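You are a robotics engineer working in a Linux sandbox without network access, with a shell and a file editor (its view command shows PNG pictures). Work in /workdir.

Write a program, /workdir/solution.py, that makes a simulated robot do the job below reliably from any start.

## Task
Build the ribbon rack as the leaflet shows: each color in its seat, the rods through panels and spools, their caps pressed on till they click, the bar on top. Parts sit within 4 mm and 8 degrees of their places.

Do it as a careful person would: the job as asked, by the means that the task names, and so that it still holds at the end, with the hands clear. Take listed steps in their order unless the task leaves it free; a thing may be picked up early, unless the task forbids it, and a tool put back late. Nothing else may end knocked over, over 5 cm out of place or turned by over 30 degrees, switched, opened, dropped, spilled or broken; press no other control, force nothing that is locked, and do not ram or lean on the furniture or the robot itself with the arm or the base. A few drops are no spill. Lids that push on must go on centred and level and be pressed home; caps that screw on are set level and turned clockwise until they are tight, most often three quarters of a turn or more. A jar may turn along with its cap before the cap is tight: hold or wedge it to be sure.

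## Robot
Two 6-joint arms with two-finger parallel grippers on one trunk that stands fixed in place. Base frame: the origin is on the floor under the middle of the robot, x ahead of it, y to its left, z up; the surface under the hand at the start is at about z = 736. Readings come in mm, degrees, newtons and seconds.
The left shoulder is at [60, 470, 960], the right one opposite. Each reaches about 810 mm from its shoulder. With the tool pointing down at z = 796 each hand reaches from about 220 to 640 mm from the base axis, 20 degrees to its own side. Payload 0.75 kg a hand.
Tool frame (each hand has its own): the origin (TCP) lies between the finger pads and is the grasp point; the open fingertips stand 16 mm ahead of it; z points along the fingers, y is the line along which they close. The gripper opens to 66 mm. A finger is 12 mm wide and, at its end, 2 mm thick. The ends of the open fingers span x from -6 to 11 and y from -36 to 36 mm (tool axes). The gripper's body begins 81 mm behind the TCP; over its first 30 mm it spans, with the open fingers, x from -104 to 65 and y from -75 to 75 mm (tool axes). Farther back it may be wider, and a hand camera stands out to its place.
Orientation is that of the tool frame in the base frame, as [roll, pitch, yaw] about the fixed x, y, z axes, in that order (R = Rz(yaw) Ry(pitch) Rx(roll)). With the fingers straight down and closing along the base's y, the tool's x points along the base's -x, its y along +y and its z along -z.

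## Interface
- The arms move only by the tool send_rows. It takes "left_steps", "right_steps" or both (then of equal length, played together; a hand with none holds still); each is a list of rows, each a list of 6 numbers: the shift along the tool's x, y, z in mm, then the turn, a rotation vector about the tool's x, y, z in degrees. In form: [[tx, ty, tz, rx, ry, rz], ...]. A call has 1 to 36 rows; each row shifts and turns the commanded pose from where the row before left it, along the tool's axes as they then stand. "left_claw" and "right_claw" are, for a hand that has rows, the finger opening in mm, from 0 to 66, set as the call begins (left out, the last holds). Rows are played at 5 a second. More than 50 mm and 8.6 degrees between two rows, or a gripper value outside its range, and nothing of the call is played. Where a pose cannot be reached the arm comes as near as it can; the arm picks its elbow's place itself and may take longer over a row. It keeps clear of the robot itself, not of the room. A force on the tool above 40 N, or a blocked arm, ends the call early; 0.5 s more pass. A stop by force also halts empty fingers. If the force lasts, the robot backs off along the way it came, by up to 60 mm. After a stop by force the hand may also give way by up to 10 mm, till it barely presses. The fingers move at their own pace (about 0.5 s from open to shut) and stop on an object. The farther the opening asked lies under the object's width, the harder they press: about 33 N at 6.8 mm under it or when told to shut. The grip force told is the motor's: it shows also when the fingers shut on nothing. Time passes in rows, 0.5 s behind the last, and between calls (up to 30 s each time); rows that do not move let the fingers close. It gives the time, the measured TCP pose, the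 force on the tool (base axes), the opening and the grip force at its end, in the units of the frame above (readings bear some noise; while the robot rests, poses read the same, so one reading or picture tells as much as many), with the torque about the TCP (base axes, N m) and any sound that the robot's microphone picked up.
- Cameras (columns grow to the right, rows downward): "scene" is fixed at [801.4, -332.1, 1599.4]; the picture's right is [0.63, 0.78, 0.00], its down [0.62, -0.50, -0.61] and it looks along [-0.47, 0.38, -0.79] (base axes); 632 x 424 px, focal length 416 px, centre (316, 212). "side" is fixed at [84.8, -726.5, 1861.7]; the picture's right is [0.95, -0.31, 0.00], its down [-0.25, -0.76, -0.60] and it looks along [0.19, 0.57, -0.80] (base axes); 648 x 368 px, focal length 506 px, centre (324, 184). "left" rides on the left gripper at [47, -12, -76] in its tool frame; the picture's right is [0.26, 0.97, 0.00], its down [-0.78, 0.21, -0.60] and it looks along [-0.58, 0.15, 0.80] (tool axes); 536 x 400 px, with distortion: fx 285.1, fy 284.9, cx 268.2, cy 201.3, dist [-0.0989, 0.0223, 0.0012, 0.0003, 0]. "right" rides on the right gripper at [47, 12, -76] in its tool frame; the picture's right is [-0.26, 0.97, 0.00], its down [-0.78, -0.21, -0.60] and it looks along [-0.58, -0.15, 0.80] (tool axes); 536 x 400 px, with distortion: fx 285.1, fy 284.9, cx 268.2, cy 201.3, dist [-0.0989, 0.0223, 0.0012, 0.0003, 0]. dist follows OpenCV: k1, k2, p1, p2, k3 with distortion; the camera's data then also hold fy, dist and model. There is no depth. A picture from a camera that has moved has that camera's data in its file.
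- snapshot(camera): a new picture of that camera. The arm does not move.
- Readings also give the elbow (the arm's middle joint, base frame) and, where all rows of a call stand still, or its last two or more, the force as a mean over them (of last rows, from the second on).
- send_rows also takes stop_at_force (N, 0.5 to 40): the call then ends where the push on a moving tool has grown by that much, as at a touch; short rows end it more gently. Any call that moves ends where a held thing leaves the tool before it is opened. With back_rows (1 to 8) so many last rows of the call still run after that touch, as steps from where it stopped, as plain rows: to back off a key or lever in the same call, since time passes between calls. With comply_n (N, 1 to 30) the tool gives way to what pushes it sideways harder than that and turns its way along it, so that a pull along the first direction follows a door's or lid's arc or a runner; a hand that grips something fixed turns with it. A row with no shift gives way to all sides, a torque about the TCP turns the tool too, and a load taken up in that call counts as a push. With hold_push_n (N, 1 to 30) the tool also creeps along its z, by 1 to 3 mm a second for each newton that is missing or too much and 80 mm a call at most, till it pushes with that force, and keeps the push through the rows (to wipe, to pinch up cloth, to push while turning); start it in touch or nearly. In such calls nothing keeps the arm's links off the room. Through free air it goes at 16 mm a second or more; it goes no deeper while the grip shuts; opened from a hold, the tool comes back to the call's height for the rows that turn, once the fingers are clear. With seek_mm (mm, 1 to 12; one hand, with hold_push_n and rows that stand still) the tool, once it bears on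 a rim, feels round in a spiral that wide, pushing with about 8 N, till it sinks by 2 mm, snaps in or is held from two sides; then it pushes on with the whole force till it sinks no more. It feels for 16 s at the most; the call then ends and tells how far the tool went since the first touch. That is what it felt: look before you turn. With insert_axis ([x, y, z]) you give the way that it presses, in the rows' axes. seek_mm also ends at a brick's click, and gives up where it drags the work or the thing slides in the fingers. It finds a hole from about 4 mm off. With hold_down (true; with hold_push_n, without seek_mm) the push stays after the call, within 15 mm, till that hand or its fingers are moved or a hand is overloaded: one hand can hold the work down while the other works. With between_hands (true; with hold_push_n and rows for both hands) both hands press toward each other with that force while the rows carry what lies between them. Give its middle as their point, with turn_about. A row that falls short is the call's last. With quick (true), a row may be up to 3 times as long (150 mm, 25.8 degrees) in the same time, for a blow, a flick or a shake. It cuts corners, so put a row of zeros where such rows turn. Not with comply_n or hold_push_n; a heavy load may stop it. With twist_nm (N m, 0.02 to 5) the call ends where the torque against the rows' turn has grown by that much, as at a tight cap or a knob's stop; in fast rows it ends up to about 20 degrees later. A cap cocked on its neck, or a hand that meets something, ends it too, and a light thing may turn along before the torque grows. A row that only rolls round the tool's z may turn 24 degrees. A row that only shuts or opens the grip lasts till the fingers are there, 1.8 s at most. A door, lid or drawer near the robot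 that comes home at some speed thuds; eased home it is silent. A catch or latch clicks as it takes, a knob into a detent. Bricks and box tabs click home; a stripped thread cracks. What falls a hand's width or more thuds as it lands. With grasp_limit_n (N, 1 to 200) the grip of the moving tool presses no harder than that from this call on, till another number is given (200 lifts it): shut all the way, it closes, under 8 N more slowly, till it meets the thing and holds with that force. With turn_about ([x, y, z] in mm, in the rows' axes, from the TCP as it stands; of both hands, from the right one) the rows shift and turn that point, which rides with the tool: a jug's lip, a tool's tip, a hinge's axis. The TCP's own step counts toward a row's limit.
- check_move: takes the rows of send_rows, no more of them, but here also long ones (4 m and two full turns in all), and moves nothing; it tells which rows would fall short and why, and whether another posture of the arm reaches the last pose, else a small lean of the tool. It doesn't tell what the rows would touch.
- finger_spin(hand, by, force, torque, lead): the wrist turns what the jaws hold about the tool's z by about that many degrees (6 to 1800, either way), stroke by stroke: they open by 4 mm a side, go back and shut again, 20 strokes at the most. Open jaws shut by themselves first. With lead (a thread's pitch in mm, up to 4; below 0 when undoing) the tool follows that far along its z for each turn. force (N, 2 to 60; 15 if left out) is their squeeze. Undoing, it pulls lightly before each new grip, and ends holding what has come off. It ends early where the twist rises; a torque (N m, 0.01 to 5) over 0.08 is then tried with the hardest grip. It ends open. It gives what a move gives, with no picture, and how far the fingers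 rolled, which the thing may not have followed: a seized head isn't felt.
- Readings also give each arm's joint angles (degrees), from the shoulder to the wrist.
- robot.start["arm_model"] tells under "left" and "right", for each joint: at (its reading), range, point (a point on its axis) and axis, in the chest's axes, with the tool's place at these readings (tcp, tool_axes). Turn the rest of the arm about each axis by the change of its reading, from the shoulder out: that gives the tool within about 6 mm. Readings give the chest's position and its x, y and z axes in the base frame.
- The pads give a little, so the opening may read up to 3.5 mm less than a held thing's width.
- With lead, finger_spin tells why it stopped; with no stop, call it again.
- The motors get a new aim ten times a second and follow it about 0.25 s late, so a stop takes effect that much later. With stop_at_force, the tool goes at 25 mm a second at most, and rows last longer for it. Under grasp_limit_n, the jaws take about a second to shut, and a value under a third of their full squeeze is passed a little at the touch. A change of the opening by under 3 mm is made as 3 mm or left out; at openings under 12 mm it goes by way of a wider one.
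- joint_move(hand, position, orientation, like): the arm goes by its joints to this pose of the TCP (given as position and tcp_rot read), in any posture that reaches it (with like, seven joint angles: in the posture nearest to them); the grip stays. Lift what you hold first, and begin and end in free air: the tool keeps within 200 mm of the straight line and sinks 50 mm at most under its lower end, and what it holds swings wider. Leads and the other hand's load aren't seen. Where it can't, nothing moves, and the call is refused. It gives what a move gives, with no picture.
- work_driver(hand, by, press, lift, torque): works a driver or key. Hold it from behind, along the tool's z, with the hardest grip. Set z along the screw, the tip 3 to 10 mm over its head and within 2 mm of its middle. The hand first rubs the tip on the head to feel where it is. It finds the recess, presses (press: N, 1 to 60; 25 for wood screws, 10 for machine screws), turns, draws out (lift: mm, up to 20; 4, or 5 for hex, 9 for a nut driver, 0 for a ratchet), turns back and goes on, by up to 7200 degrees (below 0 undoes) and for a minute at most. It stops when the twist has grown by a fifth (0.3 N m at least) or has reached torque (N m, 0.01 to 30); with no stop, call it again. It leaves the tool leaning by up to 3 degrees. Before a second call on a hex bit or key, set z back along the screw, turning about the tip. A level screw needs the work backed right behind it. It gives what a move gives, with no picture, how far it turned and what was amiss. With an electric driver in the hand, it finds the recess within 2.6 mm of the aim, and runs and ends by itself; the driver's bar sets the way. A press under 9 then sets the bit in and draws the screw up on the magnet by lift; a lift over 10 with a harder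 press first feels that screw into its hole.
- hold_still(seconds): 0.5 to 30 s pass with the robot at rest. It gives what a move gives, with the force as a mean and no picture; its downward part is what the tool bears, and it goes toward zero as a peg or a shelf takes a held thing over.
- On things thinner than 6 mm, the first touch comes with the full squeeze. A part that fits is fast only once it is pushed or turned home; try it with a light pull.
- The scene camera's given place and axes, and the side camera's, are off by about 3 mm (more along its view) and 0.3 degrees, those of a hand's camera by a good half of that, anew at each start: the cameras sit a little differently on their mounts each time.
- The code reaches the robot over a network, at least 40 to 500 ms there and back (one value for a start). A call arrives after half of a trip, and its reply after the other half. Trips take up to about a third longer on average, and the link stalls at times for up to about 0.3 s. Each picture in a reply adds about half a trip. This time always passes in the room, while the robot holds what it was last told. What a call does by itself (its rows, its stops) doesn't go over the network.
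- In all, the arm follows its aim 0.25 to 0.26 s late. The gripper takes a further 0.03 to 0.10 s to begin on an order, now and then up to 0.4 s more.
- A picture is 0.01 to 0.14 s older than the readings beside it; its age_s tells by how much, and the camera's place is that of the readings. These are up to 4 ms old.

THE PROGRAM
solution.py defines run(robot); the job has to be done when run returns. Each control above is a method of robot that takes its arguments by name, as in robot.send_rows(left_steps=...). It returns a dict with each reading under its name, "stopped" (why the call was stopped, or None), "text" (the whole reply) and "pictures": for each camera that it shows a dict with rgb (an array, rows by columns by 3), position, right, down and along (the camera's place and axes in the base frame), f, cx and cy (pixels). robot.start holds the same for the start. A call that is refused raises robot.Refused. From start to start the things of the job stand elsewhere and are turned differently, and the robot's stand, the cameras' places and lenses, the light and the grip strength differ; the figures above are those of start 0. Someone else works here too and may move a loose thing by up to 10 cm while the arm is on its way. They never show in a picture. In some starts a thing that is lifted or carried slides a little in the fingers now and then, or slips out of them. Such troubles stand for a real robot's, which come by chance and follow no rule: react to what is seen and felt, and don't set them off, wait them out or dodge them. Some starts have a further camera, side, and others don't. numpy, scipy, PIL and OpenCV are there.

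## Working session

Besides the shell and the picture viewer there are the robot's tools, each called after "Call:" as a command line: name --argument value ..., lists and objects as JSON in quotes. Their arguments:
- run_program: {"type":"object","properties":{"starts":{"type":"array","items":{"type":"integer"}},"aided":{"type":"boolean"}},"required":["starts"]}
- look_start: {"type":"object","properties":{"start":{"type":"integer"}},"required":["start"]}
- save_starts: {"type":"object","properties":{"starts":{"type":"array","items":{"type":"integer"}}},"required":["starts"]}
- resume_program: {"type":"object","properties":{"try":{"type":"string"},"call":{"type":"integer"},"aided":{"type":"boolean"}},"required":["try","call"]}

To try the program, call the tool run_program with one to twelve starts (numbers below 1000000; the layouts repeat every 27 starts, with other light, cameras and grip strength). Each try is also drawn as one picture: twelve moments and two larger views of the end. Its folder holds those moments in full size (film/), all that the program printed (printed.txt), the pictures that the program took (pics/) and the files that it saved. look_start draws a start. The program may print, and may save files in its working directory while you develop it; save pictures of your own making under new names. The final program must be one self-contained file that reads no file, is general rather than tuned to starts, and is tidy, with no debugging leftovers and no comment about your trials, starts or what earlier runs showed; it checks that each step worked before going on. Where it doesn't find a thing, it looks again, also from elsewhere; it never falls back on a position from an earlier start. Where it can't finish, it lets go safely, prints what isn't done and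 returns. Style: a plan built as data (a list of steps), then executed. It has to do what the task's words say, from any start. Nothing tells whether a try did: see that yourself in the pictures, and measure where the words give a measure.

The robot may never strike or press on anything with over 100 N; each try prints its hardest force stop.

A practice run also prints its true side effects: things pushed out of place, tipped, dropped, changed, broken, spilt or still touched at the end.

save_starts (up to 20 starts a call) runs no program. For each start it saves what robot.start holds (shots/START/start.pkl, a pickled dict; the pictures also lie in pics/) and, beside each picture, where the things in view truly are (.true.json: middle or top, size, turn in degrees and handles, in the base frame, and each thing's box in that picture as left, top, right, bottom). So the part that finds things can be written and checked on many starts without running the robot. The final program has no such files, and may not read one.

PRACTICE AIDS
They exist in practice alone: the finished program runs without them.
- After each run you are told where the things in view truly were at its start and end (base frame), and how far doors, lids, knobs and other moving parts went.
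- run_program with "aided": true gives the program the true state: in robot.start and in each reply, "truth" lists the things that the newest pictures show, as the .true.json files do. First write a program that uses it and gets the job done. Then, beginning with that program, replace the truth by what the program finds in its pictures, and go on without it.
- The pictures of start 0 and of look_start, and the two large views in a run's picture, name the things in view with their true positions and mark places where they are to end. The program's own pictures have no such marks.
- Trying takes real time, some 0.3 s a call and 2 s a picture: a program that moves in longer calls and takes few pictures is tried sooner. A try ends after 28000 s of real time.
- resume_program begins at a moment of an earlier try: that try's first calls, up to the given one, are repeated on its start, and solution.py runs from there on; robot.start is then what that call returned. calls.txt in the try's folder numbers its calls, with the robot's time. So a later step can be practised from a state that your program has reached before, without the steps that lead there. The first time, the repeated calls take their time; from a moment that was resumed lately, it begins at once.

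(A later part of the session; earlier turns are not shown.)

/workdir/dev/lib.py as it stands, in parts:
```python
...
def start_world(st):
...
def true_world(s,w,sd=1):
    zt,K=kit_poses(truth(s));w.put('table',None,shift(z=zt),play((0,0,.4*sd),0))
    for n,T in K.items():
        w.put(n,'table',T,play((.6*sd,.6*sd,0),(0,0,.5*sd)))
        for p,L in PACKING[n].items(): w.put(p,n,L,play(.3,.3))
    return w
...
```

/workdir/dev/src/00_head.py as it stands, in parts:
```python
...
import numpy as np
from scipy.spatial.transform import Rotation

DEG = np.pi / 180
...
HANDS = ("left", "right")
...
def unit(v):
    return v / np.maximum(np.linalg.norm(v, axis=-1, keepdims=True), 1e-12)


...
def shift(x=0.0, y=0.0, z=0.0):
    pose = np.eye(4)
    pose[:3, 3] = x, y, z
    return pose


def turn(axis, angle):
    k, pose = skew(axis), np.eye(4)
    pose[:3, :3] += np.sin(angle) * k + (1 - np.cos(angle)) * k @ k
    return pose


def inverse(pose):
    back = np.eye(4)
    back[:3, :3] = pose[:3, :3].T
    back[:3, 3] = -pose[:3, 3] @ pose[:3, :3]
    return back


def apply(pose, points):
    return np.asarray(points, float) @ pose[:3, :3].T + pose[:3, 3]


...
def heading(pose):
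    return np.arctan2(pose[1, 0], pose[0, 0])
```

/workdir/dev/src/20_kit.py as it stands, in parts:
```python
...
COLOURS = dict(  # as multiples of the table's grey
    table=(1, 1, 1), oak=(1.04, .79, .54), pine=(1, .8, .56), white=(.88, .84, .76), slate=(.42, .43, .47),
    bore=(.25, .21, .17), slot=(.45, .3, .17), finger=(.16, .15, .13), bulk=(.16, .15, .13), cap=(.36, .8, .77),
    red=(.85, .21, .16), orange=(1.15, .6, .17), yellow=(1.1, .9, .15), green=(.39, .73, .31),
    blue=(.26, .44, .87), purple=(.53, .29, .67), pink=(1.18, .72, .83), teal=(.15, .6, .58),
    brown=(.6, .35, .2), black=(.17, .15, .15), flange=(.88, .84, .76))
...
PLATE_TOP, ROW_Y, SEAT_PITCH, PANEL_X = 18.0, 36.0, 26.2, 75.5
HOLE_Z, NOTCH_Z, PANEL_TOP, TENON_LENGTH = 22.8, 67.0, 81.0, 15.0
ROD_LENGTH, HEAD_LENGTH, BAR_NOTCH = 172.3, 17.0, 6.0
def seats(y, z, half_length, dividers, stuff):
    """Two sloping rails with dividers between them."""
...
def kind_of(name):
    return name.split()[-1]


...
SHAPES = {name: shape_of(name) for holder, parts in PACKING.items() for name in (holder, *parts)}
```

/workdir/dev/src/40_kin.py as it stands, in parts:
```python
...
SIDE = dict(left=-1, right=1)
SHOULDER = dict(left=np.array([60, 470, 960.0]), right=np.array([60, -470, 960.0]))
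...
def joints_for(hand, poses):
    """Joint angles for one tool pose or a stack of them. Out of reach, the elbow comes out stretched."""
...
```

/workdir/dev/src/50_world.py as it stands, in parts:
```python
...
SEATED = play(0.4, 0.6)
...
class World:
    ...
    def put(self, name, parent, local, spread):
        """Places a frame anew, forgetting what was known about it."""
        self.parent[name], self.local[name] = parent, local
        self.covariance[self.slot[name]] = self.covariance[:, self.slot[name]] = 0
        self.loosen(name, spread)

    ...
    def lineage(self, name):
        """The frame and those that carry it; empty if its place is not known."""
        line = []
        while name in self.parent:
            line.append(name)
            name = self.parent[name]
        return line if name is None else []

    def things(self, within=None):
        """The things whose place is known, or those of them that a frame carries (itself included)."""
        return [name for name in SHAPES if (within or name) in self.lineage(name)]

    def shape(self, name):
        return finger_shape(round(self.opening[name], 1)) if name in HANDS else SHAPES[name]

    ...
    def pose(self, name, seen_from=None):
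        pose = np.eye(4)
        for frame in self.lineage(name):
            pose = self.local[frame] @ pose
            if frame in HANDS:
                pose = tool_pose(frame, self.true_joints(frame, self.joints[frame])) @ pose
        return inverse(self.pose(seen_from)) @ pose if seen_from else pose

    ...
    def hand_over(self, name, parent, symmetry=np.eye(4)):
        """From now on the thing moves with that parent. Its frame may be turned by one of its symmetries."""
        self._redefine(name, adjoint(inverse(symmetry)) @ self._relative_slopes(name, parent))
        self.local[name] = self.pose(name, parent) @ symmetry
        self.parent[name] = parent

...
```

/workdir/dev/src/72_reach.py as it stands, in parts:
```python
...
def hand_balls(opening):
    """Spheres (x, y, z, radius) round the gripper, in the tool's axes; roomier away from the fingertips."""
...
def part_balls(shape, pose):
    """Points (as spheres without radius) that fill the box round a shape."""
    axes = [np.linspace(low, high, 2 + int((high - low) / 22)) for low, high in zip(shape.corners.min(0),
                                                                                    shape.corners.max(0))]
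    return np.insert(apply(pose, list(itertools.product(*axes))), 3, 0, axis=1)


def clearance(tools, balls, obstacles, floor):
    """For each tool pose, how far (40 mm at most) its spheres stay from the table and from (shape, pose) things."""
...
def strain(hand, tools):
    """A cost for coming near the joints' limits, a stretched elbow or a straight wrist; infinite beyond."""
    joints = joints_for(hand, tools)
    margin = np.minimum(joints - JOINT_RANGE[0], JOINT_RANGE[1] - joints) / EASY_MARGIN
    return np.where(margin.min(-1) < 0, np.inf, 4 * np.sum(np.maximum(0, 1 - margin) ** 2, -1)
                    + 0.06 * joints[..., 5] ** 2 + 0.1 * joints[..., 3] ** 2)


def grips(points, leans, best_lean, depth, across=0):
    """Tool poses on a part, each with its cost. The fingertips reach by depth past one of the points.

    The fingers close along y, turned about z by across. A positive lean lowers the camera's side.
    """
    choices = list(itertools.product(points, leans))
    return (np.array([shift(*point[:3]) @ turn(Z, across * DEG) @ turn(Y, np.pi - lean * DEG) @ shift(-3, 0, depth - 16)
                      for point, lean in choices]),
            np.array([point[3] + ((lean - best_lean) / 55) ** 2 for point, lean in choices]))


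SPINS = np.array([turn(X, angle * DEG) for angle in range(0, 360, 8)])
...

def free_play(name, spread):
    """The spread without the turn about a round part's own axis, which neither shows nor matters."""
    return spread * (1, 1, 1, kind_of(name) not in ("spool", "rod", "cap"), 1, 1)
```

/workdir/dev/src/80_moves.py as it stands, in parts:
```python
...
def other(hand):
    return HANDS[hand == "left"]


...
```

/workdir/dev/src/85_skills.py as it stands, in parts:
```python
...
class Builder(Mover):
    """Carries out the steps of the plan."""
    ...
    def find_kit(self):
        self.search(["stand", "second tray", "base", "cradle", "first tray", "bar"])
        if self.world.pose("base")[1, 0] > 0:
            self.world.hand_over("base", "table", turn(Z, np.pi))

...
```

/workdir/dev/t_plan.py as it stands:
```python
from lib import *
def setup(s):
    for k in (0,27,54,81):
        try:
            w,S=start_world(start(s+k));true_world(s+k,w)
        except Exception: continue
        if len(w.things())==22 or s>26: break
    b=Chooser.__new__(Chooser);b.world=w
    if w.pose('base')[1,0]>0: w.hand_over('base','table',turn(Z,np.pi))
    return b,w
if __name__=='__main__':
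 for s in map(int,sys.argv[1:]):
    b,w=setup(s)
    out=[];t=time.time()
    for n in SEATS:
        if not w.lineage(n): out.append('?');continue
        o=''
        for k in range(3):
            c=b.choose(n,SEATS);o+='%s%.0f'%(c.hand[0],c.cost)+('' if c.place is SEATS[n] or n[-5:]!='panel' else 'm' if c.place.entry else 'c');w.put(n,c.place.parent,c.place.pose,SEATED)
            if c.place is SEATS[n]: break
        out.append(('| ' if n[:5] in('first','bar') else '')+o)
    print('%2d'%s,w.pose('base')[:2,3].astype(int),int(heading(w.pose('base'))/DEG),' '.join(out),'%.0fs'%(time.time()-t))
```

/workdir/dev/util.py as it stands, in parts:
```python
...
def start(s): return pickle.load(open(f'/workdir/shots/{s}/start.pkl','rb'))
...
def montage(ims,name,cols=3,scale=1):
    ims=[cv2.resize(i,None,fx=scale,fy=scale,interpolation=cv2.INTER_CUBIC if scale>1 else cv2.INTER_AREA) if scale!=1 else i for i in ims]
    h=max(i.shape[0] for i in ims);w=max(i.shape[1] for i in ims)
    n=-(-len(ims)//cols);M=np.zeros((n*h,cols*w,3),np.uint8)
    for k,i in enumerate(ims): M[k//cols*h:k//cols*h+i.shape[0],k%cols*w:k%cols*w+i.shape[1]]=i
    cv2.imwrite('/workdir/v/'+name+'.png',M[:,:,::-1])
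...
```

```bash
cd /workdir/dev; cat > t_top.py <<'EOF'
from t_plan import *
def top(w,title,sc=.26):
    im=np.full((int(800*sc),int(1400*sc),3),255,np.uint8);P=lambda p:np.c_[(750-p[:,1])*sc,(780-p[:,0])*sc]
    for h in HANDS:
        for r in (560,700): cv2.circle(im,tuple(P(SHOULDER[h][None])[0].astype(int).tolist()),int(r*sc),(190,190,255))
    for n in w.things():
        for so in SHAPES[n].solids[:2]:
            c=tuple(int(min(255,v*190)) for v in COLOURS[so.stuff]);cv2.fillConvexPoly(im,cv2.convexHull((P(apply(w.pose(n),so.corners))*16).astype(np.int32)),c,cv2.LINE_AA,4)
    cv2.putText(im,title,(3,14),0,.5,(0,0,0));cv2.rectangle(im,(0,0),im.shape[1::-1],(0,0,0));return im
if __name__=='__main__':
    montage([top(setup(s)[1],str(s)) for s in list(range(27))+[28,30]],'a',5)
EOF
python t_top.py
```

```text
(no output)
```

View /workdir/v/a.png

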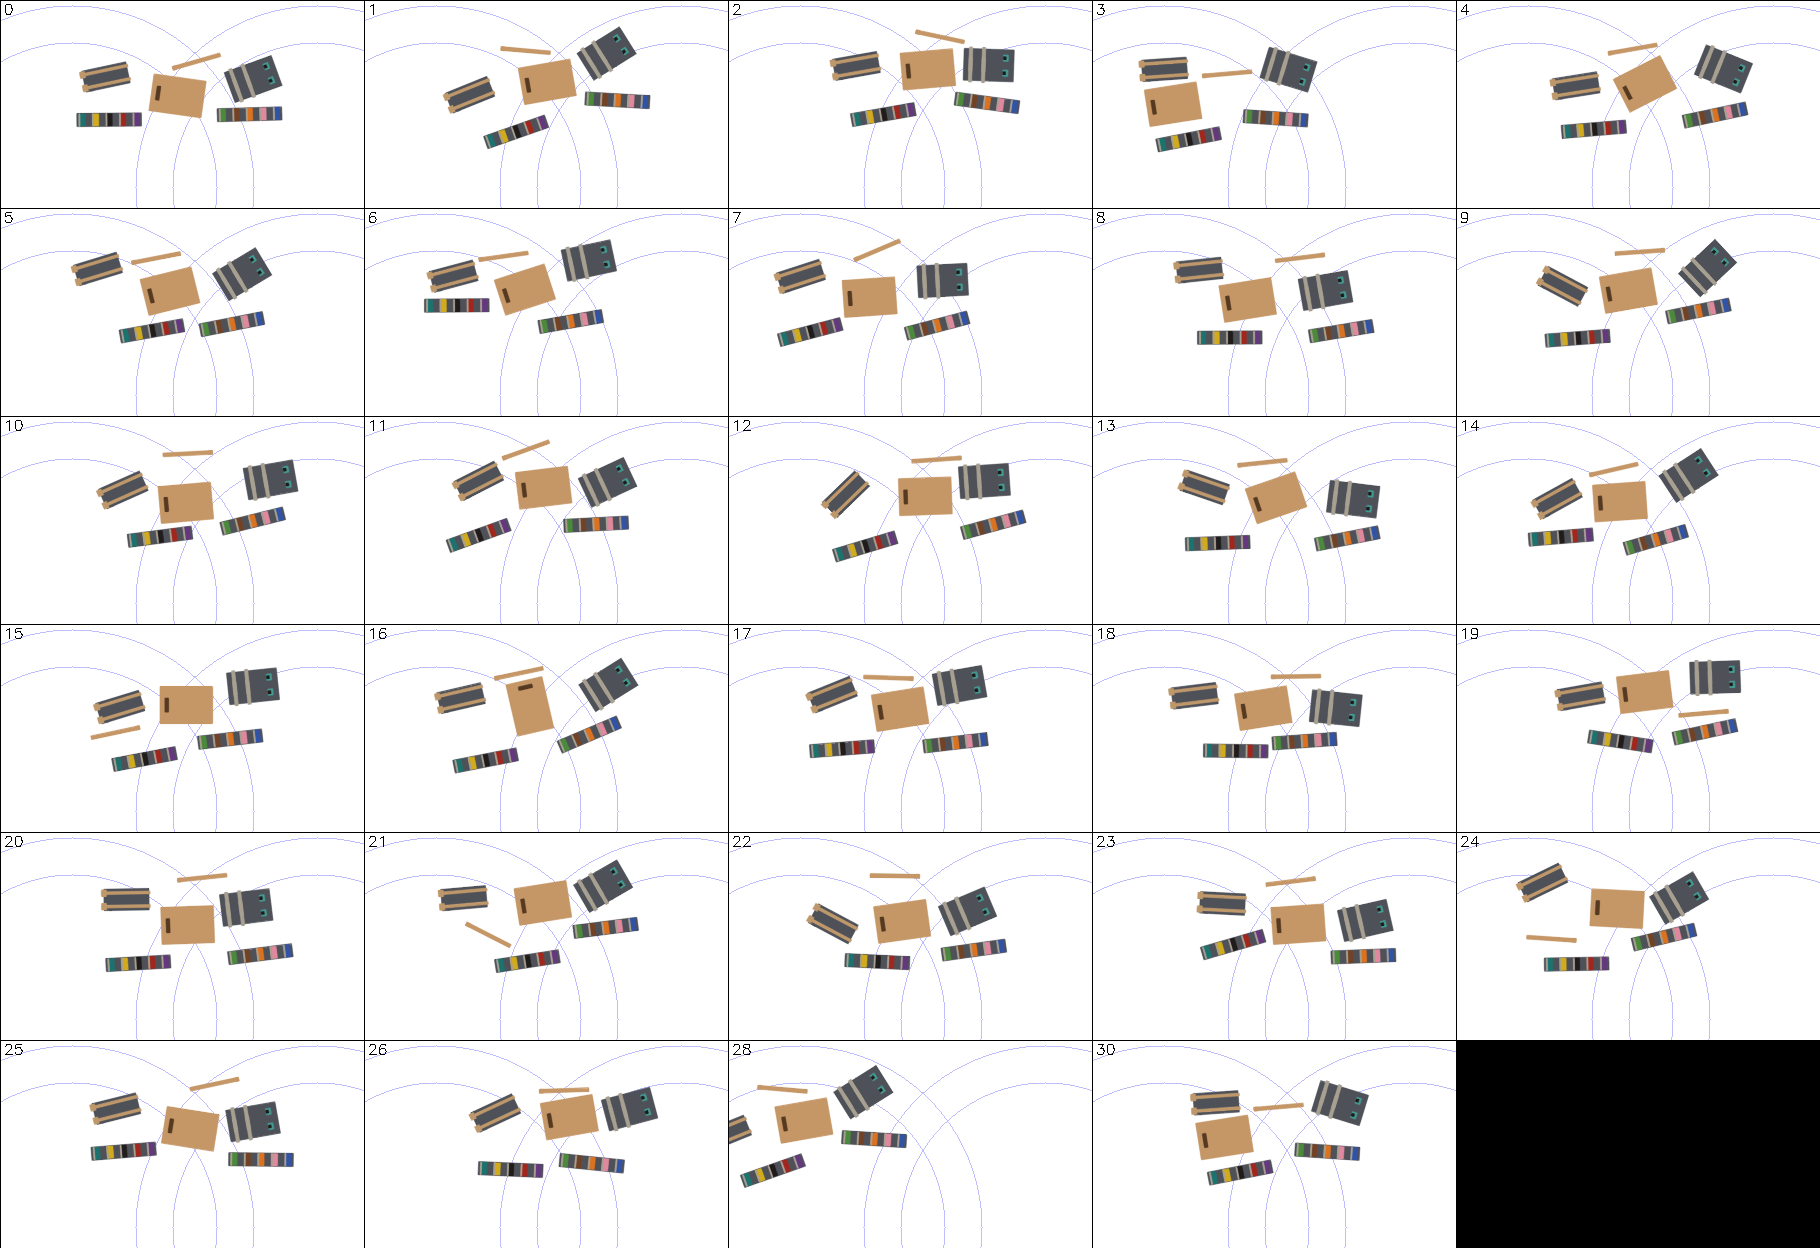

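```bash
cd /workdir/dev; python - <<'EOF'
s=open('src/72_reach.py').read()
a=s.index('SPINS =');b=s.index('def free_play')
s=s[:a]+'''SPINS = np.array([turn(X, angle * DEG) for angle in range(0, 360, 6)])
ENDS = np.array([np.eye(4), turn(Z, np.pi)])
ROLLS = np.array([shift(y=6 * np.sign(angle)) @ turn(X, -angle * DEG) @ shift(y=-6 * np.sign(angle) - angle / 8)
                  for angle in range(-32, 33, 8)])  # by which slanting fingers roll the bar as they shut on it

# Per kind of part: its width between the fingers, the opening to approach it with, its symmetries and grips.
Handling = collections.namedtuple("Handling", "width opening symmetries grips grip_costs")
HANDLING = dict(
    spool=Handling(45, 64, (SPINS[:, None] @ ENDS).reshape(-1, 4, 4), *grips([(0, 0, 0, 0)], range(-54, 51, 8), -10, 8)),
    panel=Handling(10, 34, ENDS, *grips([(0, y, 52 - abs(y) / 3, abs(y) / 50) for y in (-30, 0, 30)],
                                        range(-64, 65, 8), 0, 12, across=90)),
    rod=Handling(22, 40, SPINS, *grips([(-10, 0, 0, 0)], range(18, 55, 4), 34, 7)),
    cap=Handling(21.6, 31, SPINS, *grips([(1.5, 0, 0, 0)], range(18, 55, 4), 34, 4, across=180)),
    bar=Handling(12, 30, ENDS, *grips([(x, 0, 11, (x / 55) ** 2) for x in (-80, -46, -23, 0, 23, 46, 80)],
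                                      range(-64, 65, 8), 10, 4)))


'''+s[b:]
s=s.replace('''def grips(points''','''def gap_of_hands(others):
    """The room between two grippers, for poses of the second in the first one's axes."""
    balls = hand_balls(50)
    middles = balls[:, :3] @ others[:, :3, :3].transpose(0, 2, 1) + others[:, None, :3, 3]
    gaps = cdist(middles.reshape(-1, 3), balls[:, :3]).reshape(len(others), len(balls), len(balls))
    return (gaps - balls[:, 3] - balls[:, 3:]).min((1, 2))


def grips(points''')
open('src/72_reach.py','w').write(s)
s=open('src/00_head.py').read()
s=s.replace("from scipy.spatial.transform","from scipy.spatial.distance import cdist\nfrom scipy.spatial.transform")
open('src/00_head.py','w').write(s)
EOF
cat > src/82_choose.py <<'EOF'
# ---------------------------------------------------------------------------------------------------
# Choosing hands and grips

# A part's pose in the base, the direction from which it goes in there, and over what length it is guided.
Seat = collections.namedtuple("Seat", "pose way entry")
MOST_LEAN, PASSING_COST, MEETING_POINT = 72 * DEG, 2.0, (350, 0, 905)


class Chooser(Mover):
    """Finds out which hand can bring a part to its seat, and with which grip. A grip is a tool pose on a part."""

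    def hold_costs(self, hand, name, tools, way_out, opening):
        """For each tool pose on a part: the cost of being there, and of leaving with the part or without it."""
        lean = np.arccos(np.clip(-tools[..., 2, 2], -1, 1))
        costs, upright = np.full(lean.shape, np.inf), lean < MOST_LEAN
        if upright.any():
            tools = tools[upright]
            passed = np.array([tools, tools @ shift(z=-25), tools @ shift(z=-HOVER), shift(*way_out) @ tools])
            strains = strain(hand, passed)
            effort = (lean[upright] / (60 * DEG)) ** 2 + strains[0] + 0.4 * strains.max(0)
            for poses in passed:
                fair = np.flatnonzero(np.isfinite(effort))
                room = self.room(hand, poses[fair], hand_balls(opening), (name, other(hand)))
                effort[fair] += np.where(room > 0, (np.maximum(0, 4.5 - room) / 3) ** 2, np.inf)
            costs[upright] = effort
        return costs

    def taking_costs(self, hand, name):
        """The turns of a part that make no difference to holding it, and the cost of each grip for each turn."""
        handling = HANDLING[kind_of(name)]
        turns = (ROLLS[:, None] @ ENDS).reshape(-1, 4, 4) if name == "bar" else handling.symmetries
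        tools = self.world.pose(name) @ turns[:, None] @ handling.grips
        return turns, self.hold_costs(hand, name, tools, 45 * Z, handling.opening) + handling.grip_costs

    def putting_costs(self, hand, name, seat, grips):
        """The cost of putting a part into its seat, for each of its symmetries and each of those grips."""
        handling, base = HANDLING[kind_of(name)], self.world.pose("base")
        return self.hold_costs(hand, name, base @ seat.pose @ handling.symmetries[:, None] @ grips,
                               base[:3, :3] @ seat.way * (seat.entry + 30), handling.width + 10)

    def passings(self, hand, name, seat, grips):
        """For each grip, the best way of passing the part on: its cost, where to hold it, and the taker's grip."""
        handling, taker = HANDLING[kind_of(name)], other(hand)
        onward = self.putting_costs(taker, name, seat, handling.grips).min(0) + handling.grip_costs + PASSING_COST
        good = onward <= min(onward.min() + 3, 99)
        seconds = (handling.symmetries[:, None] @ handling.grips[good]).reshape(-1, 4, 4)
        onward = np.tile(onward[good], len(handling.symmetries))
        for grip in grips:
            fair = np.flatnonzero(np.abs(np.arccos(np.clip(seconds[:, :3, 2] @ grip[:3, 2], -1, 1)) - 1.7) < 0.6)
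            gaps = gap_of_hands(inverse(grip) @ seconds[fair])
            fair, gaps = fair[gaps > 12], gaps[gaps > 12]
            if not len(fair):
                yield np.inf, None, None
                continue
            up = -unit(seconds[fair, :3, 2] + grip[:3, 2])
            left = SIDE[hand] * unit(grip[:3, 2] - seconds[fair, :3, 2])
            level = np.tile(np.eye(4), (len(fair), 1, 1))
            level[:, :3, :3] = np.stack([np.cross(left, up), left, up], 1)
            parts = np.array([shift(*MEETING_POINT) @ turn(Y, tilt * DEG) @ level @ shift(*-grip[:3, 3])
                              for tilt in (-25, 0, 25)])
            costs = (onward[fair] + (np.maximum(0, 30 - gaps) / 15) ** 2
                     + 0.5 * (strain(hand, parts @ grip) + strain(taker, parts @ seconds[fair]))
                     + 0.2 * (strain(hand, parts @ grip @ shift(z=-HOVER))
                              + strain(taker, parts @ seconds[fair] @ shift(z=-HOVER))))
            best = np.unravel_index(costs.argmin(), costs.shape)
            yield costs[best], parts[best] @ grip, seconds[fair[best[1]]]

    def choose(self, name, seat):
        """The hand for taking a part, the grip to aim for, and the grip that it then has; all for the least cost."""
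        grips, choices = HANDLING[kind_of(name)].grips, []
        for hand in HANDS:
            turns, taking = self.taking_costs(hand, name)
            costs = taking.min(0) + self.putting_costs(hand, name, seat, grips).min(0)
            worse = np.flatnonzero(taking.min(0) + PASSING_COST + 1 < min(costs.min(), taking.min() + 7))
            if len(worse):
                passing = [cost for cost, _, _ in self.passings(hand, name, seat, grips[worse])]
                costs[worse] = np.minimum(costs[worse], taking.min(0)[worse] + passing)
            best = costs.argmin()
            choices.append((costs[best], hand, turns[taking[:, best].argmin()] @ grips[best], grips[best]))
        return min(choices, key=lambda choice: choice[0])


EOF
cat > src/90_plan.py <<'EOF'
# ---------------------------------------------------------------------------------------------------
# The plan, in the leaflet's order. In the base, x runs to the right and y to the back.

def spool_row(y, *colours):
    return [("set_in", f"{colour} spool", Seat(shift((number - 2) * SEAT_PITCH, y, AXIS_Z), Z, DIVIDER_HEIGHT))
            for number, colour in enumerate(colours)]


PLAN = [
    *spool_row(ROW_Y, "purple", "pink", "teal", "brown", "black"),
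    *spool_row(-ROW_Y, "red", "orange", "yellow", "green", "blue"),
    ("set_in", "first panel", Seat(shift(-PANEL_X, 0, PLATE_TOP), Z, TENON_LENGTH)),
    ("set_in", "second panel", Seat(shift(PANEL_X, 0, PLATE_TOP), Z, TENON_LENGTH)),
    ("set_in", "first rod", Seat(shift(-PANEL_X - 5, ROW_Y, AXIS_Z), -X, ROD_LENGTH)),
    ("set_in", "second rod", Seat(shift(-PANEL_X - 5, -ROW_Y, AXIS_Z), -X, ROD_LENGTH)),
    ("press_on", "first cap", Seat(shift(CAP_X, ROW_Y, AXIS_Z), X, CAP_BORE), "first rod"),
    ("press_on", "second cap", Seat(shift(CAP_X, -ROW_Y, AXIS_Z), X, CAP_BORE), "second rod"),
    ("set_in", "bar", Seat(shift(z=PLATE_TOP + NOTCH_Z - BAR_NOTCH), Z, PANEL_TOP - NOTCH_Z + BAR_NOTCH))]


def run(robot):
    builder = Builder(robot)
    builder.find_kit()
    for action, *details in PLAN:
        getattr(builder, action)(*details)
EOF
sed -i 's/^ROD_LENGTH, HEAD_LENGTH, BAR_NOTCH = .*/&\nAXIS_Z, DIVIDER_HEIGHT, CAP_X, CAP_BORE = PLATE_TOP + HOLE_Z, 13.0, 89.5, 11.0/' src/20_kit.py
cat > t_plan.py <<'EOF'
from lib import *
def setup(s):
    for k in (0,27,54,81):
        try:
            w,S=start_world(start(s+k));true_world(s+k,w)
        except Exception: continue
        if len(w.things())==22 or s>26: break
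    b=Chooser.__new__(Chooser);b.world=w
    if w.pose('base')[1,0]>0: w.hand_over('base','table',turn(Z,np.pi))
    return b,w
if __name__=='__main__':
 for s in map(int,sys.argv[1:]):
    b,w=setup(s)
    out=[];t=time.time()
    for _,n,seat,*_ in PLAN:
        if not w.lineage(n): out.append('?');continue
        c,h,aim,g=b.choose(n,seat);o='%s%.0f'%(h[0],c)
        if np.isfinite(c) and next(b.passings(h,n,seat,g[None]))[0]<b.putting_costs(h,n,seat,g[None]).min(): o+='p'
        w.put(n,'base',seat.pose,SEATED)
        out.append(('| ' if n[:5] in('first','bar') else '')+o)
    print('%2d'%s,w.pose('base')[:2,3].astype(int),int(heading(w.pose('base'))/DEG),' '.join(out),'%.0fs'%(time.time()-t))
EOF
sed -i 's/^FAST, STEADY, SLOW = .*/&\nHOVER = 60.0  # from how far a hand looks at what it is about to take/' src/80_moves.py; mv src/85_skills.py old_skills.py
export OMP_NUM_THREADS=1 OPENBLAS_NUM_THREADS=1; (python t_plan.py $(seq 0 13) > /tmp/a.txt 2>&1 & python t_plan.py $(seq 14 26) 28 30 > /tmp/b.txt 2>&1; wait); cat /tmp/a.txt /tmp/b.txt
```

```text
 0 [413  69] -98 l0 r2 l0 r1 l0 l0 r1 l0 r0 r0 | linf r0 | l1 l2 | r1 r1 | r2 2s
 1 [467  47] -80 l0 r4 l1 r2 l1 l0 r1 l0 r0 r0 | linf r1 | l2 l2 | linf r2 | l1 2s
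 2 [515 -17] -85 l1 r3 l2 r1 r6 l0 r1 l1 r0 r0 | r9p r0 | l1 l1 | r1 r1 | r4 2s
 3 [381 440] -81 l0 l0 l3 l0 l0 l0 l0 l1 l0 l0 | l3 l1 | l2 l2 | linf linf | l0 2s
 4 [459  25] -63 l0 r3 l1 r2 l1 l0 r0 l0 r0 r0 | r9p r0 | l2 l2 | r2 r1 | l1 2s
 5 [462  98] -76 l0 r6p l0 l1 l0 l0 l2 l0 l0 r1 | linf r3 | l1 l2 | r3 r1 | l1 2s
 6 [468 133] -72 l0 l1 l0 l0 l0 l0 l0 l0 l0 r2 | r9p r3 | l2 l2 | r5 r1 | l0 2s
 7 [439 207] -86 l0 l1 l0 l0 l0 l0 l0 l0 l0 l4 | linf r9p | l2 l2 | r5 r1 | l0 2s
 8 [428 153] -81 l0 r6p l0 l2 l0 l0 linf l0 l1 r1 | linf r4 | l2 l2 | r2 r1 | r6p 2s
 9 [464  89] -80 l0 r6p l0 l2 l1 l0 r2 l0 l1 r1 | linf r2 | l2 l2 | linf r2 | l4 2s
10 [448  37] -85 l0 r2 l0 r1 l1 l0 r1 l0 r0 r0 | linf r0 | l1 l2 | r1 r1 | l7p 2s
11 [506  61] -83 l0 r6p l1 l1 l1 l0 r3 l0 l0 r1 | linf r2 | l1 l2 | r2 r1 | l2 1s
12 [473  -7] -88 l0 r1 l1 r1 l6 l0 r1 l1 r0 r0 | r9p r0 | l2 l2 | r1 r1 | r3 1s
13 [467  44] -71 l0 r6p l1 r2 l1 l0 r1 l0 r0 r0 | r9p r1 | l2 l2 | r2 r1 | l1 2s
14 [452 121] -86 l0 l0 l0 l0 l0 l0 l0 l0 l0 r1 | linf r5 | l2 l2 | linf r2 | l0 2s
15 [470  35] -90 l0 r3 l1 l1 l1 l0 r1 l0 l0 r0 | r9p r0 | l1 l2 | r1 r1 | l1 2s
16 [465 114] -167 l0 r4 l1 l1 l0 l0 l1 l0 l0 r6p | linf r5 | linf linf | r4 r2 | l2 2s
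17 [454  90] -81 l0 r6p l0 l0 l1 l0 l1 l0 l0 r1 | linf r1 | l2 l2 | r1 r1 | l1 2s
18 [458  93] -81 l0 l1 l0 l0 l0 l0 l0 l0 l0 r1 | r9p r1 | l1 l2 | r1 r1 | r5 2s
19 [520  26] -83 l0 r6p l1 r4 r2 l0 r1 l1 r1 r1 | r9p r1 | l1 l2 | r1 r1 | r5 2s
20 [424  30] -88 l0 r1 l0 r1 l1 l0 r1 l0 r0 r0 | linf r0 | l1 l2 | r1 r1 | r2 2s
21 [509  64] -81 l0 r6p l1 l3 l1 l0 r3 l0 l1 r1 | linf r2 | l1 l2 | linf r2 | l1 2s
22 [438  82] -82 l0 r6p l0 l1 l0 l0 r1 l0 l1 r0 | r10p r1 | l2 l2 | r1 r1 | l1 2s
23 [427 -42] -86 l0 r0 l1 r0 l5 l0 r0 l1 r0 r0 | r3 r0 | l1 l1 | r1 r2 | l6 2s
24 [487 132] -93 l0 l1 l0 l0 l0 l0 l0 l0 l0 r2 | linf linf | l1 l2 | r5 r1 | l0 2s
25 [440  20] -99 l0 r1 l1 r1 l1 l0 r1 l0 r0 r0 | r10p r0 | l1 l2 | r1 r1 | r2 2s
26 [485 -38] -80 l1 r1 l2 r0 linf l0 r0 l1 r0 r0 | r10 r0 | l1 l2 | r1 r1 | l7p 1s
28 [472 460] -80 l0 l0 l0 l0 l0 l0 l0 l0 l0 l0 | l0 l0 | l2 l2 | linf linf | l0 2s
30 [407 242] -81 l0 r6p l0 l1 l0 l0 l4 l0 l0 r6p | linf linf | l2 l2 | r10 r1 | l1 2s
```

```bash
cd /workdir/dev; cat > t_p2.py <<'EOF'
from t_plan import *
import lib
b,w=setup(0)
for P in ((350,0,905),(400,0,900),(300,0,880),(280,0,940),(400,0,980)):
  lib.MEETING_POINT=P
  for i,h in ((1,'right'),(10,'right'),(16,'left')):
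    _,n,seat=PLAN[i];G=HANDLING[kind_of(n)].grips
    R=list(b.passings(h,n,seat,G));c=np.array([r[0] for r in R]);k=c.argmin();T=R[k][1]
    print(P,n,c.min().round(1),np.median(c).round(1),(joints_for(h,T)/DEG).round(),(joints_for(other(h),T@inverse(G[k])@R[k][2])/DEG).round(),gap_of_hands((inverse(G[k])@R[k][2])[None]))
EOF
python t_p2.py
```

```text
(350, 0, 905) pink spool 4.0 inf [ 46.  26. 103.  89.  36.   3.] [ 45.  24. 107.  91.  37. 102.] [18.82]
(350, 0, 905) first panel 3.1 inf [ 51.  27.  90.  36.  40. 117.] [ 45.  22. 104.  46.  36. 101.] [26.96]
(350, 0, 905) bar 2.7 5.4 [ 44.  35.  80.  52.  61. -62.] [ 34.  25. 104.  56.  59. -81.] [40.26]
(400, 0, 900) pink spool 3.9 inf [41. 32. 94. 82. 40.  9.] [ 40.  30.  98.  83.  41. 108.] [18.82]
(400, 0, 900) first panel 3.1 inf [ 46.  33.  80.  35.  45. 116.] [ 40.  28.  94.  43.  41. 101.] [26.96]
(400, 0, 900) bar 2.7 5.4 [ 40.  43.  67.  50.  67. -60.] [ 31.  32.  93.  53.  64. -78.] [40.26]
(300, 0, 880) pink spool 4.0 inf [ 47.  30. 105.  90.  48.  20.] [ 45.  28. 109.  91.  49. 120.] [18.82]
(300, 0, 880) first panel 3.1 inf [ 56.  24. 100.  40.  31. 116.] [ 50.  20. 113.  54.  28.  95.] [26.96]
(300, 0, 880) bar 2.8 5.5 [ 48.  32.  92.  57.  53. -67.] [ 38.  23. 115.  63.  52. -87.] [40.26]
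(280, 0, 940) pink spool 4.0 inf [ 54.  16. 113.  92.  30.   5.] [ 53.  13. 117.  94.  31. 104.] [18.82]
(280, 0, 940) first panel 3.1 inf [ 58.  17.  98.  31.  37. 128.] [ 53.  11. 113.  41.  33. 112.] [26.96]
(280, 0, 940) bar 2.7 5.4 [ 57.  16. 101.  39.  34. -60.] [ 46.   5. 124.  56.  32. -87.] [40.26]
(400, 0, 980) pink spool 3.9 inf [41. 25. 89. 69. 43. 26.] [ 40.  22.  93.  70.  44. 125.] [18.82]
(400, 0, 980) first panel 3.1 inf [ 46.  28.  72.  30.  56. 124.] [ 40.  22.  89.  35.  50. 112.] [26.96]
(400, 0, 980) bar 2.7 5.4 [ 40.  38.  60.  46.  75. -50.] [ 31.  25.  88.  49.  72. -68.] [40.26]
```

```bash
cd /workdir/dev; python - <<'EOF'
s=open('src/72_reach.py').read()
s=s.replace('''grips([(0, y, 52 - abs(y) / 3, abs(y) / 50) for y in (-30, 0, 30)],''','''grips([(0, y, 52 - y * y / 140, (y / 60) ** 2) for y in (-50, -28, 0, 28, 50)],''')
open('src/72_reach.py','w').write(s)
EOF
cat > t_p2.py <<'EOF'
from t_plan import *
for s,i,h in ((0,10,'right'),(5,10,'right'),(7,10,'right'),(24,10,'right'),(26,10,'right'),(5,1,'right'),(8,6,'right'),(26,4,'left')):
    b,w=setup(s)
    for _,n,seat in PLAN[:i]: w.put(n,'base',seat.pose,SEATED)
    _,n,seat=PLAN[i];H=HANDLING[kind_of(n)];G=H.grips
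    turns,tk=b.taking_costs(h,n);t=tk.min(0)
    R=list(b.passings(h,n,seat,G));c=np.array([r[0] for r in R]);k=(c+t).argmin();T=R[k][1]
    pc=b.putting_costs(other(h),n,seat,R[k][2][None])
    print(s,n,'take',t[k].round(1),'pass',c[k].round(1),'put',pc.min().round(1),'grip',divmod(int(k),17),(joints_for(h,w.pose(n)@turns[tk[:,k].argmin()]@G[k])/DEG).round(),(joints_for(h,T)/DEG).round(),(joints_for(other(h),T@inverse(G[k])@R[k][2])/DEG).round(),(joints_for(other(h),w.pose('base')@seat.pose@H.symmetries[pc.argmin()]@R[k][2])/DEG).round(),gap_of_hands((inverse(G[k])@R[k][2])[None]))
    if s in(0,8): print(t.reshape(-1,17 if i==10 else 14).round(1))
EOF
python t_p2.py
```

```text
0 first panel take 3.1 pass 3.4 put 0.6 grip (4, 2) [  50.   28.  127. -130.   29.  -25.] [ 51.  27.  90.  36.  40. 117.] [ 45.  19. 102.  40.  40. 108.] [  48.   29.  103.  -30.   32. -116.] [21.99]
[[inf inf inf inf inf inf inf inf inf inf inf 2.3 4.6 4.4 4.9 inf inf]
 [inf inf inf inf inf inf inf 1.6 0.4 0.3 0.4 1.1 3.5 4.3 3.5 inf inf]
 [inf inf inf inf inf inf 1.5 0.1 0.  0.1 0.6 2.6 inf inf inf inf inf]
 [inf inf 2.8 4.  3.8 1.7 1.7 0.6 0.4 1.3 inf inf inf inf inf inf inf]
 [inf inf 3.1 4.  4.7 2.9 2.7 inf inf inf inf inf inf inf inf inf inf]]
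5 first panel take 6.9 pass 3.2 put 0.3 grip (4, 2) [  44.   30.  119. -150.   19.  -20.] [ 51.  27.  90.  36.  40. 117.] [ 45.  19. 102.  40.  40. 108.] [31. 49. 63. 17. 86. 41.] [21.99]
7 first panel take 2.0 pass 3.4 put 0.4 grip (4, 3) [ 61.  50.  72. -49.  46. -91.] [ 51.  27.  90.  36.  40. 117.] [ 45.  18. 101.  39.  41. 109.] [20. 45. 74. 13. 91. 21.] [21.51]
24 first panel take 2.6 pass 4.8 put 1.2 grip (4, 5) [  48.   40.   88.  -15.   31. -150.] [ 51.  27.  90.  36.  40. 117.] [ 46.  18.  99.  37.  42. 112.] [  43.   31.  114. -101.   29.  -49.] [19.57]
26 first panel take 3.4 pass 3.3 put 0.6 grip (4, 2) [  42.   28.  126. -132.   27.  -26.] [ 50.  26.  93.  44.  37. 109.] [ 44.  18. 104.  48.  38. 100.] [ 56.  51.  63. -35.  57. -97.] [29.4]
5 pink spool take 1.3 pass 4.4 put 1.0 grip (0, 1) [ 22.  33. 119.  70.  50.  46.] [ 46.  27. 104.  90.  37.  12.] [ 45.  25. 107.  92.  37. 112.] [26. 40. 98. 78. 34. 65.] [18.82]
8 orange spool take inf pass 3.8 put 0.6 grip (0, 0) [ 19.  34. 132.  89.  53.  18.] [ 46.  26. 103.  89.  36.   3.] [ 45.  24. 107.  91.  37. 102.] [ 54.  54.  67. -25.  90. -16.] [18.82]
[[inf inf inf inf 0.2 0.1 0.1 0.1 0.3 0.6 1.  inf inf inf]]Traceback (most recent call last):
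  File "/workdir/dev/t_p2.py", line 8, in <module>
    pc=b.putting_costs(other(h),n,seat,R[k][2][None])
                                       ~~~~~~~^^^^^^
TypeError: 'NoneType' object is not subscriptable
```

```bash
cd /workdir/dev; cp src/82_choose.py old_choose_handover.py; cp src/72_reach.py old_reach_handover.py; python - <<'EOF'
s=open('src/72_reach.py').read()
a=s.index('def gap_of_hands');b=s.index('def grips(points')
s=s[:a]+s[b:]
s=s.replace("for y in (-50, -28, 0, 28, 50)]","for y in (-28, 0, 28)]").replace("grips([(1.5, 0, 0, 0)], range(18, 55, 4)","grips([(1.5, 0, 0, 0)], range(-46, 55, 4)")
open('src/72_reach.py','w').write(s)
s=open('src/00_head.py').read()
s=s.replace("from scipy.spatial.distance import cdist\n","")
open('src/00_head.py','w').write(s)
EOF
cat > src/82_choose.py <<'EOF'
# ---------------------------------------------------------------------------------------------------
# Choosing hands and grips

# A part's pose in a holder, the direction from which it goes in there, and over what length it is guided.
Seat = collections.namedtuple("Seat", "pose way entry holder", defaults=["base"])
# The tool's pose on the part before the fingers shut (aim) and after (grip), and the part's pose in the holder.
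Transfer = collections.namedtuple("Transfer", "cost hand aim grip seat goal")
MOST_LEAN, STOPOVER_COST = 72 * DEG, 2.5
IN_TRAY = dict(spool=(104, 28.5), panel=(92, 5 + TENON_LENGTH), cap=(100, 15.8), bar=(24, 5))  # farthest x, and z


class Chooser(Mover):
    """Finds out which hand can bring a part to its seat, and with which grip."""

    def hold_costs(self, hand, name, tools, way_out, opening):
        """For each tool pose on a part: the cost of being there, and of leaving with the part or without it."""
        lean = np.arccos(np.clip(-tools[..., 2, 2], -1, 1))
        costs, upright = np.full(lean.shape, np.inf), lean < MOST_LEAN
        if upright.any():
            tools = tools[upright]
            passed = np.array([tools, tools @ shift(z=-25), tools @ shift(z=-HOVER), shift(*way_out) @ tools])
            strains = strain(hand, passed)
            effort = (lean[upright] / (60 * DEG)) ** 2 + strains[0] + 0.4 * strains.max(0)
            for poses in passed:
                fair = np.flatnonzero(np.isfinite(effort))
                room = self.room(hand, poses[fair], hand_balls(opening), (name, other(hand)))
                effort[fair] += np.where(room > 0, (np.maximum(0, 4.5 - room) / 3) ** 2, np.inf)
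            costs[upright] = effort
        return costs

    def taking_costs(self, hand, name):
        """Tool poses on a part that lead to each of its grips (one column a grip), and what they cost."""
        handling = HANDLING[kind_of(name)]
        turns = (ROLLS[:, None] @ ENDS).reshape(-1, 4, 4) if name == "bar" else handling.symmetries
        aims = turns[:, None] @ handling.grips
        return aims, self.hold_costs(hand, name, self.world.pose(name) @ aims, LIFT * Z, handling.opening)

    def putting_costs(self, hand, name, seat, opening):
        """The cost of putting a part into a seat, for each of its symmetries and grips."""
        handling, holder = HANDLING[kind_of(name)], self.world.pose(seat.holder)
        return self.hold_costs(hand, name, holder @ seat.pose @ handling.symmetries[:, None] @ handling.grips,
                               holder[:3, :3] @ seat.way * (seat.entry + STAND_OFF), opening)

    def stopovers(self, name, seats):
        """Free seats for its kind, and free places in the trays, where a part can wait to be taken anew."""
        world, kind = self.world, kind_of(name)
        places = [seat for part, seat in seats.items() if kind_of(part) == kind and part != name and seat.way[2]]
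        if kind in IN_TRAY:
            end, height = IN_TRAY[kind]
            places += [Seat(shift(x, 0, height) @ turned, Z, 5, holder)
                       for holder in world.things() if kind_of(holder) == "tray"
                       for x in np.linspace(-end, end, 5) for turned in ENDS[:1 + (kind == "cap")]]
        parts = [(SHAPES[part], world.pose(part)) for part in world.things() if kind_of(part) in HANDLING and part != name]
        return [place for place in places if clearance((world.pose(place.holder) @ place.pose)[None],
                                                       part_balls(SHAPES[name], np.eye(4)), parts, 0)[0] > 1]

    def choose(self, name, seats):
        """The best transfer of a part to its seat; or to a stopover, if no one grip serves well at both ends."""
        handling, seat = HANDLING[kind_of(name)], seats[name]
        here = {hand: self.taking_costs(hand, name) for hand in HANDS}
        there = {hand: self.putting_costs(hand, name, seat, handling.width + 10) for hand in HANDS}

        def transfer(hand, place, putting):
            aims, taking = here[hand]
            costs = taking.min(0) + putting.min(0) + handling.grip_costs
            best = costs.argmin()
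            return Transfer(costs[best], hand, aims[taking[:, best].argmin(), best], handling.grips[best], place,
                            place.pose @ handling.symmetries[putting[:, best].argmin()])

        choices = [transfer(hand, seat, there[hand]) for hand in HANDS]
        ideal = min((there[hand].min(0) + handling.grip_costs).min() for hand in HANDS)
        for place in self.stopovers(name, seats) if min(choice.cost for choice in choices) > ideal + STOPOVER_COST else ():
            between = {hand: self.putting_costs(hand, name, place, handling.opening) for hand in HANDS}
            onward = min((between[hand].min(0) + there[hand].min(0) + handling.grip_costs).min() for hand in HANDS)
            firsts = [transfer(hand, place, between[hand]) for hand in HANDS]
            choices += [first._replace(cost=first.cost + STOPOVER_COST + onward) for first in firsts]
        return min(choices, key=lambda choice: choice.cost)


EOF
cat > t_plan.py <<'EOF'
from lib import *
SEATS={n:s for _,n,s,*_ in PLAN}
def setup(s):
    for k in (0,27,54,81):
        try:
            w,S=start_world(start(s+k));true_world(s+k,w)
        except Exception: continue
        if len(w.things())==22 or s>26: break
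    b=Chooser.__new__(Chooser);b.world=w
    if w.pose('base')[1,0]>0: w.hand_over('base','table',turn(Z,np.pi))
    return b,w
if __name__=='__main__':
 for s in map(int,sys.argv[1:]):
    b,w=setup(s)
    out=[];t=time.time()
    for n in SEATS:
        if not w.lineage(n): out.append('?');continue
        o=''
        for k in range(3):
            c=b.choose(n,SEATS);o+='%s%.0f'%(c.hand[0],c.cost)+('' if c.seat is SEATS[n] else c.seat.holder[0].upper());w.put(n,c.seat.holder,c.seat.pose,SEATED)
            if c.seat is SEATS[n]: break
        out.append(('| ' if n[:5] in('first','bar') else '')+o)
    print('%2d'%s,w.pose('base')[:2,3].astype(int),int(heading(w.pose('base'))/DEG),' '.join(out),'%.0fs'%(time.time()-t))
EOF
sed -i 's/^HOVER = 60.0.*/HOVER, LIFT, STAND_OFF = 60.0, 45.0, 30.0  # before a part that is taken, over its holder, before its seat/' src/80_moves.py
export OMP_NUM_THREADS=1 OPENBLAS_NUM_THREADS=1; (python t_plan.py $(seq 0 13) > /tmp/a.txt 2>&1 & python t_plan.py $(seq 14 26) 28 30 > /tmp/b.txt 2>&1; wait); cat /tmp/a.txt /tmp/b.txt
```

```text
 0 [413  69] -98 l0 r2 l0 r1 l0 l0 r1 l0 r0 r0 | r3Bl0 r0 | l1 l2 | r1 r1 | r2 2s
 1 [467  47] -80 l0 r3Fl0 l1 r2 l1 l0 r1 l0 r0 r0 | r3Fl0 r1 | l2 l2 | linf r2 | l1 3s
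 2 [515 -17] -85 l1 r3 l2 r1 l3Fr1 l0 r1 l1 r0 r0 | r4Fl1 r0 | l1 l1 | r1 r1 | r4 2s
 3 [381 440] -81 l0 l0 l3 l0 l0 l0 l0 l1 l0 l0 | l3 l1 | l2 l2 | linf linf | l0 4s
 4 [459  25] -63 l0 r3Bl0 l1 r2 l1 l0 r0 l0 r0 r0 | r5Sr2 r0 | l2 l2 | r2 r1 | l1 2s
 5 [462  98] -76 l0 r3Fl0 l0 l1 l0 l0 l2 l0 l0 r1 | r3Fl0 r3 | l1 l2 | r3 r1 | l1 2s
 6 [468 133] -72 l0 l1 l0 l0 l0 l0 l0 l0 l0 r2 | r5Sl1 r3 | l2 l2 | r5 r1 | l0 2s
 7 [439 207] -86 l0 l1 l0 l0 l0 l0 l0 l0 l0 r3Sl0 | l4Fl0 r3Sl0 | l2 l2 | r5 r1 | l0 3s
 8 [428 153] -81 l0 r4Bl0 l0 l2 l0 l0 r4Bl0 l0 l1 r1 | linf r4 | l2 l2 | r2 r1 | r9Fl1 4s
 9 [464  89] -80 l0 r3Bl0 l0 l2 l1 l0 r2 l0 l1 r1 | r8Bl2 r2 | l2 l2 | linf r2 | l4 3s
10 [448  37] -85 l0 r2 l0 r1 l1 l0 r1 l0 r0 r0 | r8Bl5 r0 | l1 l2 | r1 r1 | l7 2s
11 [506  61] -83 l0 r4Bl1 l1 l1 l1 l0 r3 l0 l0 r1 | r4Sl1 r2 | l1 l2 | r2 r1 | l2 2s
12 [473  -7] -88 l0 r1 l1 r1 l3Br0 l0 r1 l1 r0 r0 | linf r0 | l2 l2 | r1 r1 | r3 2s
13 [467  44] -71 l0 r3Bl0 l1 r2 l1 l0 r1 l0 r0 r0 | r11Sr8 r1 | l2 l2 | r2 r1 | l1 2s
14 [452 121] -86 l0 l0 l0 l0 l0 l0 l0 l0 l0 r1 | r3Sl0 r3Sl1 | l2 l2 | linf r2 | l0 2s
15 [470  35] -90 l0 r3 l1 l1 l1 l0 r1 l0 l0 r0 | r3Sl1 r0 | l1 l2 | r1 r1 | l1 2s
16 [465 114] -167 l0 r4Bl0 l1 l1 l0 l0 l1 l0 l0 r3Sl0 | r3Sl1 r3Sl1 | linf linf | r4 r2 | l2 3s
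17 [454  90] -81 l0 r3Bl0 l0 l0 l1 l0 l1 l0 l0 r1 | r4Sl0 r1 | l2 l2 | r1 r1 | l1 2s
18 [458  93] -81 l0 l1 l0 l0 l0 l0 l0 l0 l0 r1 | r3Sl0 r1 | l1 l2 | r1 r1 | r5 2s
19 [520  26] -83 l0 r4Fl1 l1 r4 r2 l0 r1 l1 r1 r1 | r3Fl0 r1 | l1 l2 | r1 r1 | r5 3s
20 [424  30] -88 l0 r1 l0 r1 l1 l0 r1 l0 r0 r0 | r5Bl2 r0 | l1 l2 | r1 r1 | r2 2s
21 [509  64] -81 l0 r3Fl0 l1 l3 l1 l0 r3Fl0 l0 l1 r1 | r4Fl0 r2 | l1 l2 | linf r2 | l1 3s
22 [438  82] -82 l0 r3Fl0 l0 l1 l0 l0 r1 l0 l1 r0 | r5Bl1 r1 | l2 l2 | r1 r1 | l1 2s
23 [427 -42] -86 l0 r0 l1 r0 l3Br0 l0 r0 l1 r0 r0 | r3 r0 | l1 l1 | r1 r2 | l6 3s
24 [487 132] -93 l0 l1 l0 l0 l0 l0 l0 l0 l0 r2 | r3Sl0 r3Sl1 | l1 l2 | r5 r1 | l0 3s
25 [440  20] -99 l0 r1 l1 r1 l1 l0 r1 l0 r0 r0 | r4Bl2 r0 | l1 l2 | r1 r1 | r2 2s
26 [485 -38] -80 l1 r1 l2 r0 l3Fr1 l0 r0 l1 r0 r0 | r4Sl1 r0 | l1 l2 | r1 r1 | l12Sr3 3s
28 [472 460] -80 l0 l0 l0 l0 l0 l0 l0 l0 l0 l0 | l0 l0 | l2 l2 | linf linf | l0 3s
30 [407 242] -81 l0 r3Fl0 l0 l1 l0 l0 r3Fl0 l0 l0 r3Sl0 | r5Sl2 r4Sl1 | l2 l2 | r10 r1 | l1 5s
```

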